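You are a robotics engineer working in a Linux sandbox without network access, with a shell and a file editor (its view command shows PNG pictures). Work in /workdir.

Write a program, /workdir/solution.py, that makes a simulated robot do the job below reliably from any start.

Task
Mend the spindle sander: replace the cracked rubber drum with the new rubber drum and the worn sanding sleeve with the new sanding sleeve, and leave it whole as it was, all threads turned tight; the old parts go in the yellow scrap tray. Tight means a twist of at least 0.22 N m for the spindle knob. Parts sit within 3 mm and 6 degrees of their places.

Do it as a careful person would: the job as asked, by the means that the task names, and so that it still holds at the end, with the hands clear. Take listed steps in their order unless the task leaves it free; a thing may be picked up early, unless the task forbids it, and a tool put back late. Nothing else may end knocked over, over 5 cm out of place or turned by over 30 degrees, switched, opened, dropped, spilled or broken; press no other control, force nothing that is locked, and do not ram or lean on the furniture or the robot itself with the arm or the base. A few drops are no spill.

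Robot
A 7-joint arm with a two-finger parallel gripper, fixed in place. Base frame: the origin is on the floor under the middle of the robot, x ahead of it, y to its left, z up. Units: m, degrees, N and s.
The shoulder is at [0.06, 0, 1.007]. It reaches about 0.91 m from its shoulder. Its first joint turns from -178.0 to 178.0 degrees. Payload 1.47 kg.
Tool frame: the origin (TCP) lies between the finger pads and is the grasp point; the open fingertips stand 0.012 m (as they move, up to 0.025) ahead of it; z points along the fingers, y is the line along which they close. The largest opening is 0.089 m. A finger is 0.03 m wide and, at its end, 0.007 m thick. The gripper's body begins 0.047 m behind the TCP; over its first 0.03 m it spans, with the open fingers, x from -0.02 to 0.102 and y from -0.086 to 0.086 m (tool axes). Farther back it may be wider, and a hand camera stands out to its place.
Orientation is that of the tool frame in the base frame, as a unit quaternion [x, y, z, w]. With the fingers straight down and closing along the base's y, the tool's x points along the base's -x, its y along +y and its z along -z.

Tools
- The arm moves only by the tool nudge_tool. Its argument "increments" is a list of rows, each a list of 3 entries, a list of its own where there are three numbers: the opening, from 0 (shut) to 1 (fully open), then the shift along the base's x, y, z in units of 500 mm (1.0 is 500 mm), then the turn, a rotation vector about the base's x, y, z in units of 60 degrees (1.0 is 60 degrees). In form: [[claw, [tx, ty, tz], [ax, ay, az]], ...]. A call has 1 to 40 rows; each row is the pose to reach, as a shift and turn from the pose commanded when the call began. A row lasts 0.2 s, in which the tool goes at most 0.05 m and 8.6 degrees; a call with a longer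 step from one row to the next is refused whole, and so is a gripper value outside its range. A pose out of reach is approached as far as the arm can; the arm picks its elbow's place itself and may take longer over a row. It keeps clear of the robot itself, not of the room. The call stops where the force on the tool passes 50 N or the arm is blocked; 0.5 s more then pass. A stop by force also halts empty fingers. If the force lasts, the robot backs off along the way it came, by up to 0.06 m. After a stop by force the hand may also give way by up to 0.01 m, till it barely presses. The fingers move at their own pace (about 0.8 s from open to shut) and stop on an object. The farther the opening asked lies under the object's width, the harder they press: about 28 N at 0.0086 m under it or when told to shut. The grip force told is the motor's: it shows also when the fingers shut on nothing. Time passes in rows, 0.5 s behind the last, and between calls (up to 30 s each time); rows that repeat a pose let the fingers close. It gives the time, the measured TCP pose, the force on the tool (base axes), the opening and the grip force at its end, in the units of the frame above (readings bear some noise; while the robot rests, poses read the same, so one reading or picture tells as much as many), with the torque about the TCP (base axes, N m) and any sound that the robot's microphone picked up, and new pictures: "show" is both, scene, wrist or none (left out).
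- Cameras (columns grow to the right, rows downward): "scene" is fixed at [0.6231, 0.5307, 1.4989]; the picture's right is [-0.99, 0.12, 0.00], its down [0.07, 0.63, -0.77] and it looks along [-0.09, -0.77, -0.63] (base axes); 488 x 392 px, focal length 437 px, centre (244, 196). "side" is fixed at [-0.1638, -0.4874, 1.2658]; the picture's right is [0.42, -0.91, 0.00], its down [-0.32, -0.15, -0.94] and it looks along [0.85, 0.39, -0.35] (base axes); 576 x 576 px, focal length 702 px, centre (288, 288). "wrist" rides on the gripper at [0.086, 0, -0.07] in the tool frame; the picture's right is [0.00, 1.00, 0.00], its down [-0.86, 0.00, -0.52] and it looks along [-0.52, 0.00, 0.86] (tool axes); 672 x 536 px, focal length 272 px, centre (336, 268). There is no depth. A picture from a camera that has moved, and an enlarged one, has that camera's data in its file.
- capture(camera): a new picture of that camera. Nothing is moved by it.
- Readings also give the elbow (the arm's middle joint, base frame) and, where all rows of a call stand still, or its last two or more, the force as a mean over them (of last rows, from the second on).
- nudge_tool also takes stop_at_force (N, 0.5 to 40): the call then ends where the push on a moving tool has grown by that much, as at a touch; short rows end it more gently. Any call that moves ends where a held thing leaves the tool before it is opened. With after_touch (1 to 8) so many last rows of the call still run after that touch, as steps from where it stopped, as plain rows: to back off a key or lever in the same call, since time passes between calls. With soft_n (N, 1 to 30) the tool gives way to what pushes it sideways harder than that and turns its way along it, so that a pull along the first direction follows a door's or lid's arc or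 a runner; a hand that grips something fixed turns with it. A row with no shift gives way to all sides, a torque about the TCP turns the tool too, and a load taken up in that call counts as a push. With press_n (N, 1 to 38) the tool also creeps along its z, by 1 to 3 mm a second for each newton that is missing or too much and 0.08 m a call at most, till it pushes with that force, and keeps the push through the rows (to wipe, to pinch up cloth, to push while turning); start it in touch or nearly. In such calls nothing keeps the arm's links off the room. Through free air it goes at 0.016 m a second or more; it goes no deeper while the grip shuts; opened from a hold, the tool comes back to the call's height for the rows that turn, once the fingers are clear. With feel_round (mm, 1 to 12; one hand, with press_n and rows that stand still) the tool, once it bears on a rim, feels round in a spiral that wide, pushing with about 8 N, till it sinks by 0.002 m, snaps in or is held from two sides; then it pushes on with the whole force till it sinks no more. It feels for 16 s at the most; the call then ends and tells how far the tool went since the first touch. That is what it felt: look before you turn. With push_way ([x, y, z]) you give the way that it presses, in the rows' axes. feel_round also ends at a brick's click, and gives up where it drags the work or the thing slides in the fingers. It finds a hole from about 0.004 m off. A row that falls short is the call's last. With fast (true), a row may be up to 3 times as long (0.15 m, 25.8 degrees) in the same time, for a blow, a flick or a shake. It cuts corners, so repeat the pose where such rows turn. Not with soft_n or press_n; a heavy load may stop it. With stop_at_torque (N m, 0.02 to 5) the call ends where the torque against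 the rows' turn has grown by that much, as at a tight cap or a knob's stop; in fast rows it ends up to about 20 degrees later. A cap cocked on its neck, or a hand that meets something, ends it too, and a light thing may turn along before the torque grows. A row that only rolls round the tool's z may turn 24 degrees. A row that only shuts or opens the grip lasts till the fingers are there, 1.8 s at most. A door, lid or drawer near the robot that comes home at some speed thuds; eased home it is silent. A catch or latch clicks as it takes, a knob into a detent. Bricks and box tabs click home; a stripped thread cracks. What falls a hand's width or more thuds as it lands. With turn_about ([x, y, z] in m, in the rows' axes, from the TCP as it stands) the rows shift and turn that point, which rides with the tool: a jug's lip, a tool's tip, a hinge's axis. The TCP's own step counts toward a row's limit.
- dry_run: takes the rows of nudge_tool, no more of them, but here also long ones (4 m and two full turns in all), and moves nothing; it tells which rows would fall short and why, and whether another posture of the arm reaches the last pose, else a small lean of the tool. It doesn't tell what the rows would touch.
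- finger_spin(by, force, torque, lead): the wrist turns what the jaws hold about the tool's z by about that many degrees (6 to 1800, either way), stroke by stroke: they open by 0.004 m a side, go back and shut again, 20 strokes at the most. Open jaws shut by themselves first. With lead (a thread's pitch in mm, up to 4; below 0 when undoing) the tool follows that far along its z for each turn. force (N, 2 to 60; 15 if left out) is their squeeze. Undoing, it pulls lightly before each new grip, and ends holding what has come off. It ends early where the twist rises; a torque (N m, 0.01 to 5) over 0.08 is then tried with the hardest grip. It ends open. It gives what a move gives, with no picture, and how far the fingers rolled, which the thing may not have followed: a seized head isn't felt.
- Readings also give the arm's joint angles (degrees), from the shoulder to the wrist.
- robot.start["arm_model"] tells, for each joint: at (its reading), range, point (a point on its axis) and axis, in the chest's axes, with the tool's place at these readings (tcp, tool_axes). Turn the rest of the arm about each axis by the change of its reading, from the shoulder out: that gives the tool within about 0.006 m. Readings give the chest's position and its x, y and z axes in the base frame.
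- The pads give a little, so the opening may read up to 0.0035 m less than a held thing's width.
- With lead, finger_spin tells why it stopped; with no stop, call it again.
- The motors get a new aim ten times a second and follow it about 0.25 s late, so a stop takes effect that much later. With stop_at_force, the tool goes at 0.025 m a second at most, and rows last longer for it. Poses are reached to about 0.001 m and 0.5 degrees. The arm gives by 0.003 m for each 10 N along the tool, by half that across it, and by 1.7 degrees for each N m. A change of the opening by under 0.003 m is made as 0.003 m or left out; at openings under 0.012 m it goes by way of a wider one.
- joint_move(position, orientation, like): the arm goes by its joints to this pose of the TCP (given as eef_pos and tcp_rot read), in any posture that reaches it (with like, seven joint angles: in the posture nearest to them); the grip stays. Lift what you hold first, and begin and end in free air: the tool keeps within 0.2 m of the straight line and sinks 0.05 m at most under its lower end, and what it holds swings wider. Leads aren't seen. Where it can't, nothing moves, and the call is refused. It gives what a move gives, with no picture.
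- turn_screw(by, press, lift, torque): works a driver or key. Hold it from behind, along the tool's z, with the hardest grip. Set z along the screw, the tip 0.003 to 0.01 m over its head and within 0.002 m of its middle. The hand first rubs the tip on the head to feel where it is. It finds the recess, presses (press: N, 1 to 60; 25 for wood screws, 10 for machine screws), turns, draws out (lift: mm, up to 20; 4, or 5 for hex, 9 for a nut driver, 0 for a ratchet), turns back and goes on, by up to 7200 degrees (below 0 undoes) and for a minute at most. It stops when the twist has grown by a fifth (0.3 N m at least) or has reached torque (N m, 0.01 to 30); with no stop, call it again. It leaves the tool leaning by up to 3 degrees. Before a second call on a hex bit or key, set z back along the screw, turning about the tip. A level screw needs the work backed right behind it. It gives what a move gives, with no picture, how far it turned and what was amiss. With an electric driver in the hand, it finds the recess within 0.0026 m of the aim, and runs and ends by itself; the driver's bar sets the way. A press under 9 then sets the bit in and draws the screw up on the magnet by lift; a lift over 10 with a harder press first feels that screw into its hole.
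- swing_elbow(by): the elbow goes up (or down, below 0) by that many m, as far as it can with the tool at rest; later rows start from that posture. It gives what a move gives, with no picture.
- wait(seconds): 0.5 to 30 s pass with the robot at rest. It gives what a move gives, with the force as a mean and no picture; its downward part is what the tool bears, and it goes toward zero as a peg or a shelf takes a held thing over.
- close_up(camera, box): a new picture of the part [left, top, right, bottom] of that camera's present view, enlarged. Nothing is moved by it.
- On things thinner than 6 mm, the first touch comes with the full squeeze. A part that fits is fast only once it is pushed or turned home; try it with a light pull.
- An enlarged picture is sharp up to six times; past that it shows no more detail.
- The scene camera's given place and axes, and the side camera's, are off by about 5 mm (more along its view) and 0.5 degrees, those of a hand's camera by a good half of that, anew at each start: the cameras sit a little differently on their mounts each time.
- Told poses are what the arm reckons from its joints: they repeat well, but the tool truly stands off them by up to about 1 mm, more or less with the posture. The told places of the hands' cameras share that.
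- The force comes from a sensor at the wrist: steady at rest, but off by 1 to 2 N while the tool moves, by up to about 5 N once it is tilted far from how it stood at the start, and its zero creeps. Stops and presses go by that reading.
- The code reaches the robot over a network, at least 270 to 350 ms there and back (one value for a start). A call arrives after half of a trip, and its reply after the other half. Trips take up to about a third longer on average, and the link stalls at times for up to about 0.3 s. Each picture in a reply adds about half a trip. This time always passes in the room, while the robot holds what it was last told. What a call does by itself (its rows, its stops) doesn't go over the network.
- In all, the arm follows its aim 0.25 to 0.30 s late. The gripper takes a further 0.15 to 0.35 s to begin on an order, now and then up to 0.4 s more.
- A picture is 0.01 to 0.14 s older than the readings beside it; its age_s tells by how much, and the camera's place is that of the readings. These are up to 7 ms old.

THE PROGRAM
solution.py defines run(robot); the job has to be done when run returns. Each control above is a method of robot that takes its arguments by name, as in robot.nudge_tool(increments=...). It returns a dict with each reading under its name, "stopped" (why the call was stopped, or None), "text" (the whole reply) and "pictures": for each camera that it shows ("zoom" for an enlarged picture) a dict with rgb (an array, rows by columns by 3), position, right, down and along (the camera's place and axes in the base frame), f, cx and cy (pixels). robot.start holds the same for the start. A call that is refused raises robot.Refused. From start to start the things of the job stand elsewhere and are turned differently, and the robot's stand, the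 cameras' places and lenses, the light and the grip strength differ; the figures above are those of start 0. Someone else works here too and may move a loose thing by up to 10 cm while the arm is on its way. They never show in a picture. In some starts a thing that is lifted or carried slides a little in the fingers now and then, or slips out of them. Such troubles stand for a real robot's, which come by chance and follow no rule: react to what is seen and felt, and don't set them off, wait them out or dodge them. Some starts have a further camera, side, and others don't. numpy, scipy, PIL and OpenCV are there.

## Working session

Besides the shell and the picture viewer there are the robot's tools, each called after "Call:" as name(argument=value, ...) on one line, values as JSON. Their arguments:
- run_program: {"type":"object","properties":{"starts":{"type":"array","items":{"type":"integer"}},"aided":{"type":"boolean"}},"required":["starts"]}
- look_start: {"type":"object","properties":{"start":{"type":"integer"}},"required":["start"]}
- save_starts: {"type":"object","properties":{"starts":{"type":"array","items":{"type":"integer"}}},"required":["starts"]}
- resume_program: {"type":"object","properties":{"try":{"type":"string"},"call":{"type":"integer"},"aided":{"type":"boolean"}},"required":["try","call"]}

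Start 0 reads:
time_s: 0.0
eef_pos: [0.3841, 0.076, 1.1355]
tcp_rot: [0.0, 1.0, 0.0, 0.0]
contact_force: [0.0, 0.0, 0.0]
ft_torque: [0.0, 0.0, 0.0]
opening: 0.0889
grip_force: 0.0
joint angles: [80.9, -42.1, -40.9, 112.5, -26.6, 100.7, -137.1]
elbow: [0.0671, -0.1701, 1.2509]
chest position: [-0.0001, -0.0001, 1.0069]
chest axes: [[1.0, -0.0002, 0.0], [0.0002, 1.0, 0.0], [0.0, 0.0, 1.0]]
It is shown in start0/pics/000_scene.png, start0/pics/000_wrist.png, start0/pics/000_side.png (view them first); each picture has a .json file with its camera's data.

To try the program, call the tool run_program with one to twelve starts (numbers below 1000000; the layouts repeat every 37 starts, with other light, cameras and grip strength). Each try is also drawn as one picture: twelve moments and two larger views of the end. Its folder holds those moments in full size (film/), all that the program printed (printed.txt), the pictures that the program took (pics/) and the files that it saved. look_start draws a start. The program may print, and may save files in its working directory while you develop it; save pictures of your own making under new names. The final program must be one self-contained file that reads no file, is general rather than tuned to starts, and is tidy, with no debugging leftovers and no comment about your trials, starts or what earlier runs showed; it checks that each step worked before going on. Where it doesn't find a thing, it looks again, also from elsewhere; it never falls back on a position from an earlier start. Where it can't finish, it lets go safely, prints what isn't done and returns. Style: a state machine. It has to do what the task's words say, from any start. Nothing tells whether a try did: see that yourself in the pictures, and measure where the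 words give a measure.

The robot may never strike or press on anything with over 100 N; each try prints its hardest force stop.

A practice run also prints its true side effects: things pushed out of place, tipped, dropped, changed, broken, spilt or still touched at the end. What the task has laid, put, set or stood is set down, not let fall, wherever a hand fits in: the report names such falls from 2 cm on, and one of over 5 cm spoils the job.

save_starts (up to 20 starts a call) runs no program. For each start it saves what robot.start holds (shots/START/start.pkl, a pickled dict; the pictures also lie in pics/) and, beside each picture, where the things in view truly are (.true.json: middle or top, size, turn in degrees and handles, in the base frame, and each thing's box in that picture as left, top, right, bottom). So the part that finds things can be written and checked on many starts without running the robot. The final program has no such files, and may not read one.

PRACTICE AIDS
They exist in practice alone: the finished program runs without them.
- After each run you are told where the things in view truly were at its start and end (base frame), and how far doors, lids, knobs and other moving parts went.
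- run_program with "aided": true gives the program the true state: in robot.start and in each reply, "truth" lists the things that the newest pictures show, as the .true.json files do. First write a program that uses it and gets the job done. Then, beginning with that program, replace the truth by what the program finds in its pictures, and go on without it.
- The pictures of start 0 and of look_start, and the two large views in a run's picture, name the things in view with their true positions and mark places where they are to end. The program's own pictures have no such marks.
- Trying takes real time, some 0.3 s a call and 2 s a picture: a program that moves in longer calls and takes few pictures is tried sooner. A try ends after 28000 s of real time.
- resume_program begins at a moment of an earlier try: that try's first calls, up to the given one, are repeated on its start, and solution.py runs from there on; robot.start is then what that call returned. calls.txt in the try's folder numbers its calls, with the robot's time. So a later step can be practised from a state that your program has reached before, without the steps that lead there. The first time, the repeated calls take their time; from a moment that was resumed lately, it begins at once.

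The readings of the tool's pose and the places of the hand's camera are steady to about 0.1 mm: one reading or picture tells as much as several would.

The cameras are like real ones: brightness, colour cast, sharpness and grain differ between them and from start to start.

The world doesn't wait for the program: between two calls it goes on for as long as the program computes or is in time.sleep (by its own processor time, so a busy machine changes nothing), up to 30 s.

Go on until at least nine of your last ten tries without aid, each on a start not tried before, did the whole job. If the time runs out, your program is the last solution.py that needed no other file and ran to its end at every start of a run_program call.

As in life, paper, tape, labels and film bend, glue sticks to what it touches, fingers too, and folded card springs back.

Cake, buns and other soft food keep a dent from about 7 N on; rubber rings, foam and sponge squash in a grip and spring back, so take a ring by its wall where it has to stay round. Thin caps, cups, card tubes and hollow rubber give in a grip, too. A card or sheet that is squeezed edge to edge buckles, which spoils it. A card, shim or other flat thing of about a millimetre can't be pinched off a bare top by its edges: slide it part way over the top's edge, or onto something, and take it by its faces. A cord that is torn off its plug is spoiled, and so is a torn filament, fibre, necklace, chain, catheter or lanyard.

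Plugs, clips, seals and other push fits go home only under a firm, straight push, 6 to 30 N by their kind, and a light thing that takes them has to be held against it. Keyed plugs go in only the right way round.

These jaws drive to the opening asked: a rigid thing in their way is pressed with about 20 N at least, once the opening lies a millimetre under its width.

```bash
cd /workdir; ls -laR . | head -50; cat start0/pics/*.json; nproc; free -g; python3 -V
```

```text
.:
total 16
drwxr-xr-x  4 agent agent 4096 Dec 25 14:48 .
drwxr-xr-x 22 root  root  4096 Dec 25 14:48 ..
drwxr-xr-x  2 agent agent 4096 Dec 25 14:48 pics
drwxr-xr-x  3 agent agent 4096 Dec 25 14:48 start0

./pics:
total 8
drwxr-xr-x 2 agent agent 4096 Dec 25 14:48 .
drwxr-xr-x 4 agent agent 4096 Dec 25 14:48 ..

./start0:
total 12
drwxr-xr-x 3 agent agent 4096 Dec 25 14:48 .
drwxr-xr-x 4 agent agent 4096 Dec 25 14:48 ..
drwxr-xr-x 2 agent agent 4096 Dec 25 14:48 pics

./start0/pics:
total 1176
drwxr-xr-x 2 agent agent   4096 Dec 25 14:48 .
drwxr-xr-x 3 agent agent   4096 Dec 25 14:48 ..
-rw-r--r-- 1 agent agent    198 Jan  1  1970 000_scene.json
-rw-r--r-- 1 agent agent 292739 Jan  1  1970 000_scene.png
-rw-r--r-- 1 agent agent    199 Jan  1  1970 000_side.json
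-rw-r--r-- 1 agent agent 389695 Jan  1  1970 000_side.png
-rw-r--r-- 1 agent agent    196 Jan  1  1970 000_wrist.json
-rw-r--r-- 1 agent agent 494308 Jan  1  1970 000_wrist.png
{"position": [0.6231, 0.5307, 1.4989], "right": [-0.9933, 0.1154, 0.0], "down": [0.0733, 0.6306, -0.7726], "along": [-0.0892, -0.7675, -0.6348], "f": 436.6, "cx": 244.0, "cy": 196.0, "age_s": 0.107}{"position": [-0.1638, -0.4874, 1.2658], "right": [0.4177, -0.9086, 0.0], "down": [-0.3219, -0.148, -0.9351], "along": [0.8496, 0.3906, -0.3543], "f": 702.3, "cx": 288.0, "cy": 288.0, "age_s": 0.115}{"position": [0.2969, 0.0754, 1.2056], "right": [-0.0001, 1.0, -0.0024], "down": [0.8557, 0.0014, 0.5174], "along": [0.5174, -0.002, -0.8557], "f": 272.5, "cx": 336.0, "cy": 268.0, "age_s": 0.041}2
               total        used        free      shared  buff/cache   available
Mem:               3           0           3           0           0           3
Swap:              0           0           0
Python 3.13.15
```

View /workdir/start0/pics/000_scene.png

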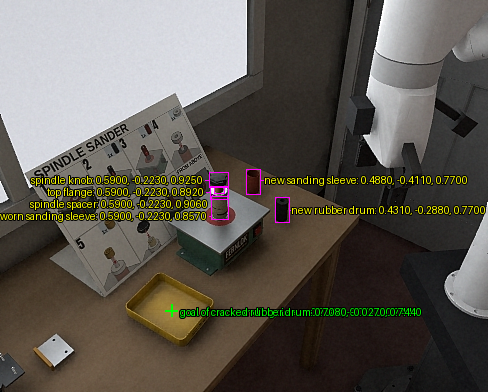

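View /workdir/start0/pics/000_wrist.png

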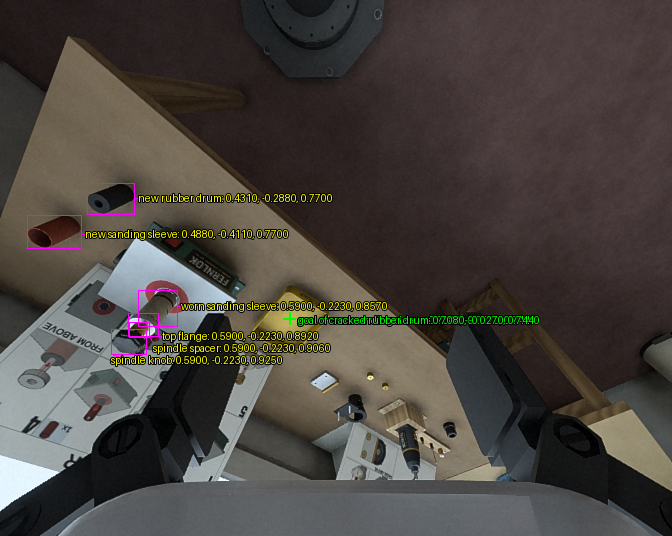

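View /workdir/start0/pics/000_side.png

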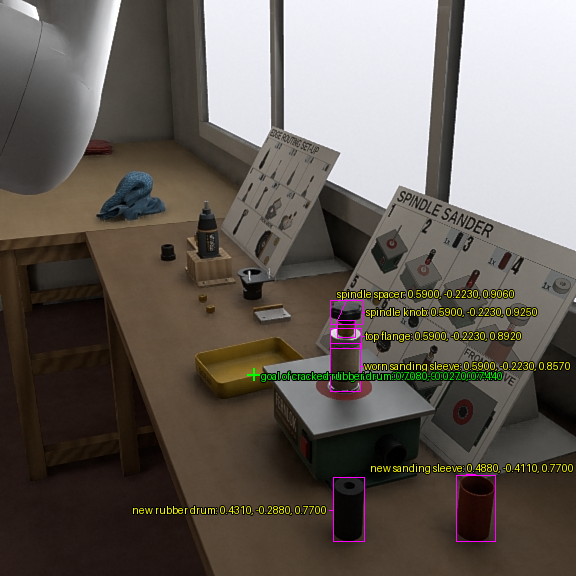

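Call:
save_starts(starts=[0,1,2,3,4,5,6,7,8,9,10,11,12,13,14,15,16,17,18,19])

```text
shots/0: start.pkl, pics/000_scene.true.json, pics/000_wrist.true.json, pics/000_side.true.json
shots/1: start.pkl, pics/000_scene.true.json, pics/000_wrist.true.json, pics/000_side.true.json
shots/2: start.pkl, pics/000_scene.true.json, pics/000_wrist.true.json, pics/000_side.true.json
shots/3: start.pkl, pics/000_scene.true.json, pics/000_wrist.true.json, pics/000_side.true.json
shots/4: start.pkl, pics/000_scene.true.json, pics/000_wrist.true.json, pics/000_side.true.json
shots/5: start.pkl, pics/000_scene.true.json, pics/000_wrist.true.json, pics/000_side.true.json
shots/6: start.pkl, pics/000_scene.true.json, pics/000_wrist.true.json, pics/000_side.true.json
shots/7: start.pkl, pics/000_scene.true.json, pics/000_wrist.true.json, pics/000_side.true.json
shots/8: start.pkl, pics/000_scene.true.json, pics/000_wrist.true.json, pics/000_side.true.json
shots/9: start.pkl, pics/000_scene.true.json, pics/000_wrist.true.json, pics/000_side.true.json
shots/10: start.pkl, pics/000_scene.true.json, pics/000_wrist.true.json, pics/000_side.true.json
shots/11: start.pkl, pics/000_scene.true.json, pics/000_wrist.true.json, pics/000_side.true.json
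shots/12: start.pkl, pics/000_scene.true.json, pics/000_wrist.true.json, pics/000_side.true.json
shots/13: start.pkl, pics/000_scene.true.json, pics/000_wrist.true.json, pics/000_side.true.json
shots/14: start.pkl, pics/000_scene.true.json, pics/000_wrist.true.json, pics/000_side.true.json
shots/15: start.pkl, pics/000_scene.true.json, pics/000_wrist.true.json, pics/000_side.true.json
shots/16: start.pkl, pics/000_scene.true.json, pics/000_wrist.true.json, pics/000_side.true.json
shots/17: start.pkl, pics/000_scene.true.json, pics/000_wrist.true.json, pics/000_side.true.json
shots/18: start.pkl, pics/000_scene.true.json, pics/000_wrist.true.json, pics/000_side.true.json
shots/19: start.pkl, pics/000_scene.true.json, pics/000_wrist.true.json, pics/000_side.true.json
```

Call:
save_starts(starts=[20,21,22,23,24,25,26,27,28,29,30,31,32,33,34,35,36])

```text
shots/20: start.pkl, pics/000_scene.true.json, pics/000_wrist.true.json, pics/000_side.true.json
shots/21: start.pkl, pics/000_scene.true.json, pics/000_wrist.true.json, pics/000_side.true.json
shots/22: start.pkl, pics/000_scene.true.json, pics/000_wrist.true.json, pics/000_side.true.json
shots/23: start.pkl, pics/000_scene.true.json, pics/000_wrist.true.json, pics/000_side.true.json
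shots/24: start.pkl, pics/000_scene.true.json, pics/000_wrist.true.json, pics/000_side.true.json
shots/25: start.pkl, pics/000_scene.true.json, pics/000_wrist.true.json, pics/000_side.true.json
shots/26: start.pkl, pics/000_scene.true.json, pics/000_wrist.true.json, pics/000_side.true.json
shots/27: start.pkl, pics/000_scene.true.json, pics/000_wrist.true.json, pics/000_side.true.json
shots/28: start.pkl, pics/000_scene.true.json, pics/000_wrist.true.json, pics/000_side.true.json
shots/29: start.pkl, pics/000_scene.true.json, pics/000_wrist.true.json, pics/000_side.true.json
shots/30: start.pkl, pics/000_scene.true.json, pics/000_wrist.true.json, pics/000_side.true.json
shots/31: start.pkl, pics/000_scene.true.json, pics/000_wrist.true.json, pics/000_side.true.json
shots/32: start.pkl, pics/000_scene.true.json, pics/000_wrist.true.json, pics/000_side.true.json
shots/33: start.pkl, pics/000_scene.true.json, pics/000_wrist.true.json, pics/000_side.true.json
shots/34: start.pkl, pics/000_scene.true.json, pics/000_wrist.true.json, pics/000_side.true.json
shots/35: start.pkl, pics/000_scene.true.json, pics/000_wrist.true.json, pics/000_side.true.json
shots/36: start.pkl, pics/000_scene.true.json, pics/000_wrist.true.json, pics/000_side.true.json
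```

```bash
cd /workdir; ls shots/0 shots/0/pics; cat shots/0/pics/*.true.json; python3 -c "
import pickle
d=pickle.load(open('shots/0/start.pkl','rb'))
for k,v in d.items():
    if k=='pictures':
        for c,p in v.items(): print(c,{a:(b if a!='rgb' else b.shape) for a,b in p.items()})
    else: print(k,repr(v))
"; pip list 2>/dev/null
```

```text
shots/0:
pics
start.pkl

shots/0/pics:
000_scene.json
000_scene.png
000_scene.true.json
000_side.json
000_side.png
000_side.true.json
000_wrist.json
000_wrist.png
000_wrist.true.json
{"time_s": 0.0, "things": [{"name": "new rubber drum", "centre": [0.431, -0.288, 0.77], "size": [0.032, 0.032, 0.06], "yaw": -67.0, "tilt": 0, "foot_top_z": [0.74, 0.8], "box": [275, 197, 289, 222]}, {"name": "new sanding sleeve", "centre": [0.488, -0.411, 0.77], "size": [0.036, 0.036, 0.059], "yaw": -141.0, "tilt": 0, "foot_top_z": [0.74, 0.799], "box": [246, 169, 260, 194]}, {"name": "top flange", "centre": [0.59, -0.223, 0.892], "size": [0.036, 0.038, 0.011], "yaw": -135.0, "tilt": 0, "foot_top_z": [0.887, 0.898], "box": [210, 186, 228, 199]}, {"name": "spindle spacer", "centre": [0.59, -0.223, 0.906], "size": [0.021, 0.022, 0.016], "yaw": -135.0, "tilt": 0, "foot_top_z": [0.898, 0.914], "box": [214, 186, 224, 193]}, {"name": "spindle knob", "centre": [0.59, -0.223, 0.925], "size": [0.038, 0.038, 0.022], "yaw": -135.0, "tilt": 0, "foot_top_z": [0.914, 0.936], "box": [209, 172, 228, 187]}, {"name": "worn sanding sleeve", "centre": [0.59, -0.223, 0.857], "size": [0.036, 0.036, 0.059], "yaw": -135.0, "tilt": 0, "foot_top_z": [0.827, 0.886], "box": [211, 196, 228, 219]}, {"name": "yellow scrap tray", "top": [0.708, -0.027, 0.744], "size": [0.104, 0.144], "yaw": -129.0}]}{"time_s": 0.0, "things": [{"name": "new rubber drum", "centre": [0.431, -0.288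, 0.77], "size": [0.032, 0.032, 0.06], "yaw": -67.0, "tilt": 0, "foot_top_z": [0.74, 0.8], "box": [333, 477, 364, 541]}, {"name": "new sanding sleeve", "centre": [0.488, -0.411, 0.77], "size": [0.036, 0.036, 0.059], "yaw": -141.0, "tilt": 0, "foot_top_z": [0.74, 0.799], "box": [456, 475, 495, 541]}, {"name": "top flange", "centre": [0.59, -0.223, 0.892], "size": [0.036, 0.038, 0.011], "yaw": -135.0, "tilt": 0, "foot_top_z": [0.887, 0.898], "box": [330, 328, 361, 348]}, {"name": "spindle spacer", "centre": [0.59, -0.223, 0.906], "size": [0.021, 0.022, 0.016], "yaw": -135.0, "tilt": 0, "foot_top_z": [0.898, 0.914], "box": [337, 320, 355, 337]}, {"name": "spindle knob", "centre": [0.59, -0.223, 0.925], "size": [0.038, 0.038, 0.022], "yaw": -135.0, "tilt": 0, "foot_top_z": [0.914, 0.936], "box": [330, 300, 362, 324]}, {"name": "worn sanding sleeve", "centre": [0.59, -0.223, 0.857], "size": [0.036, 0.036, 0.059], "yaw": -135.0, "tilt": 0, "foot_top_z": [0.827, 0.886], "box": [330, 343, 360, 391]}, {"name": "yellow scrap tray", "top": [0.708, -0.027, 0.744], "size": [0.104, 0.144], "yaw": -129.0}]}{"time_s": 0.0, "things": [{"name": "new rubber drum", "centre": [0.431, -0.288, 0.77], "size": [0.032, 0.032, 0.06], "yaw": -67.0, "tilt": 0, "foot_top_z": [0.74, 0.8], "box": [87, 183, 134, 214]}, {"name": "new sanding sleeve", "centre": [0.488, -0.411, 0.77], "size": [0.036, 0.036, 0.059], "yaw": -141.0, "tilt": 0, "foot_top_z": [0.74, 0.799], "box": [27, 215, 81, 248]}, {"name": "top flange", "centre": [0.59, -0.223, 0.892], "size": [0.036, 0.038, 0.011], "yaw": -135.0, "tilt": 0, "foot_top_z": [0.887, 0.898], "box": [128, 313, 158, 336]}, {"name": "spindle spacer", "centre": [0.59, -0.223, 0.906], "size": [0.021, 0.022, 0.016], "yaw": -135.0, "tilt": 0, "foot_top_z": [0.898, 0.914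], "box": [129, 322, 149, 337]}, {"name": "spindle knob", "centre": [0.59, -0.223, 0.925], "size": [0.038, 0.038, 0.022], "yaw": -135.0, "tilt": 0, "foot_top_z": [0.914, 0.936], "box": [111, 329, 146, 354]}, {"name": "worn sanding sleeve", "centre": [0.59, -0.223, 0.857], "size": [0.036, 0.036, 0.059], "yaw": -135.0, "tilt": 0, "foot_top_z": [0.827, 0.886], "box": [138, 290, 177, 326]}, {"name": "yellow scrap tray", "top": [0.708, -0.027, 0.744], "size": [0.104, 0.144], "yaw": -129.0}]}stopped None
text 'time_s: 0.0\neef_pos: [0.3841, 0.076, 1.1355]\ntcp_rot: [0.0, 1.0, 0.0, 0.0]\ncontact_force: [0.0, 0.0, 0.0]\nft_torque: [0.0, 0.0, 0.0]\nopening: 0.0889\ngrip_force: 0.0\njoint angles: [80.9, -42.1, -40.9, 112.5, -26.6, 100.7, -137.1]\nelbow: [0.0671, -0.1701, 1.2509]\nchest position: [-0.0001, -0.0001, 1.0069]\nchest axes: [[1.0, -0.0002, 0.0], [0.0002, 1.0, 0.0], [0.0, 0.0, 1.0]]'
time_s 0.0
eef_pos [0.3841, 0.076, 1.1355]
tcp_rot [0.0, 1.0, 0.0, 0.0]
contact_force [0.0, 0.0, 0.0]
ft_torque [0.0, 0.0, 0.0]
opening 0.0889
grip_force 0.0
joint angles [80.9, -42.1, -40.9, 112.5, -26.6, 100.7, -137.1]
elbow [0.0671, -0.1701, 1.2509]
chest position [-0.0001, -0.0001, 1.0069]
chest axes [[1.0, -0.0002, 0.0], [0.0002, 1.0, 0.0], [0.0, 0.0, 1.0]]
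scene {'position': array([0.6231, 0.5307, 1.4989]), 'right': array([-0.9933,  0.1154,  0.    ]), 'down': array([ 0.0733,  0.6306, -0.7726]), 'along': array([-0.0892, -0.7675, -0.6348]), 'f': 436.6, 'cx': 244.0, 'cy': 196.0, 'age_s': 0.107, 'rgb': (392, 488, 3)}
wrist {'position': array([0.2969, 0.0754, 1.2056]), 'right': array([-1.0e-04,  1.0e+00, -2.4e-03]), 'down': array([0.8557, 0.0014, 0.5174]), 'along': array([ 0.5174, -0.002 , -0.8557]), 'f': 272.5, 'cx': 336.0, 'cy': 268.0, 'age_s': 0.041, 'rgb': (536, 672, 3)}
side {'position': array([-0.1638, -0.4874,  1.2658]), 'right': array([ 0.4177, -0.9086,  0.    ]), 'down': array([-0.3219, -0.148 , -0.9351]), 'along': array([ 0.8496,  0.3906, -0.3543]), 'f': 702.3, 'cx': 288.0, 'cy': 288.0, 'age_s': 0.115, 'rgb': (576, 576, 3)}
arm_model {'at': [80.89, -42.12, -40.93, 112.49, -26.56, 100.65, -137.13], 'range': [[-175.0, 175.0], [-116.0, 118.0], [-175.0, 175.0], [-3.0, 181.0], [-175.0, 175.0], [-95.0, 178.0], [-175.0, 175.0]], 'point': [[0.06, 0.0, 0.0], [0.06, 0.0, 0.0], [0.0289, -0.194, 0.2173], [0.0675, -0.1704, 0.2439], [0.3284, 0.0245, 0.3753], [0.3284, 0.0245, 0.3753], [0.3841, 0.0762, 0.2782]], 'axis': [[0.0, 0.0, 1.0], [-0.9874, 0.1583, 0.0], [-0.1062, -0.6623, 0.7417], [-0.6691, 0.5994, 0.4394], [0.7203, 0.6687, 0.1845], [-0.6804, 0.7329, -0.0001], [-0.0002, -0.0003, -1.0]], 'slides': [False, False, False, False, False, False, False], 'tcp': [0.384, 0.0761, 0.1284], 'tool_axes': [[-1.0, 0.0, 0.0002], [0.0, 1.0, -0.0003], [-0.0002, -0.0003, -1.0]]}
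```

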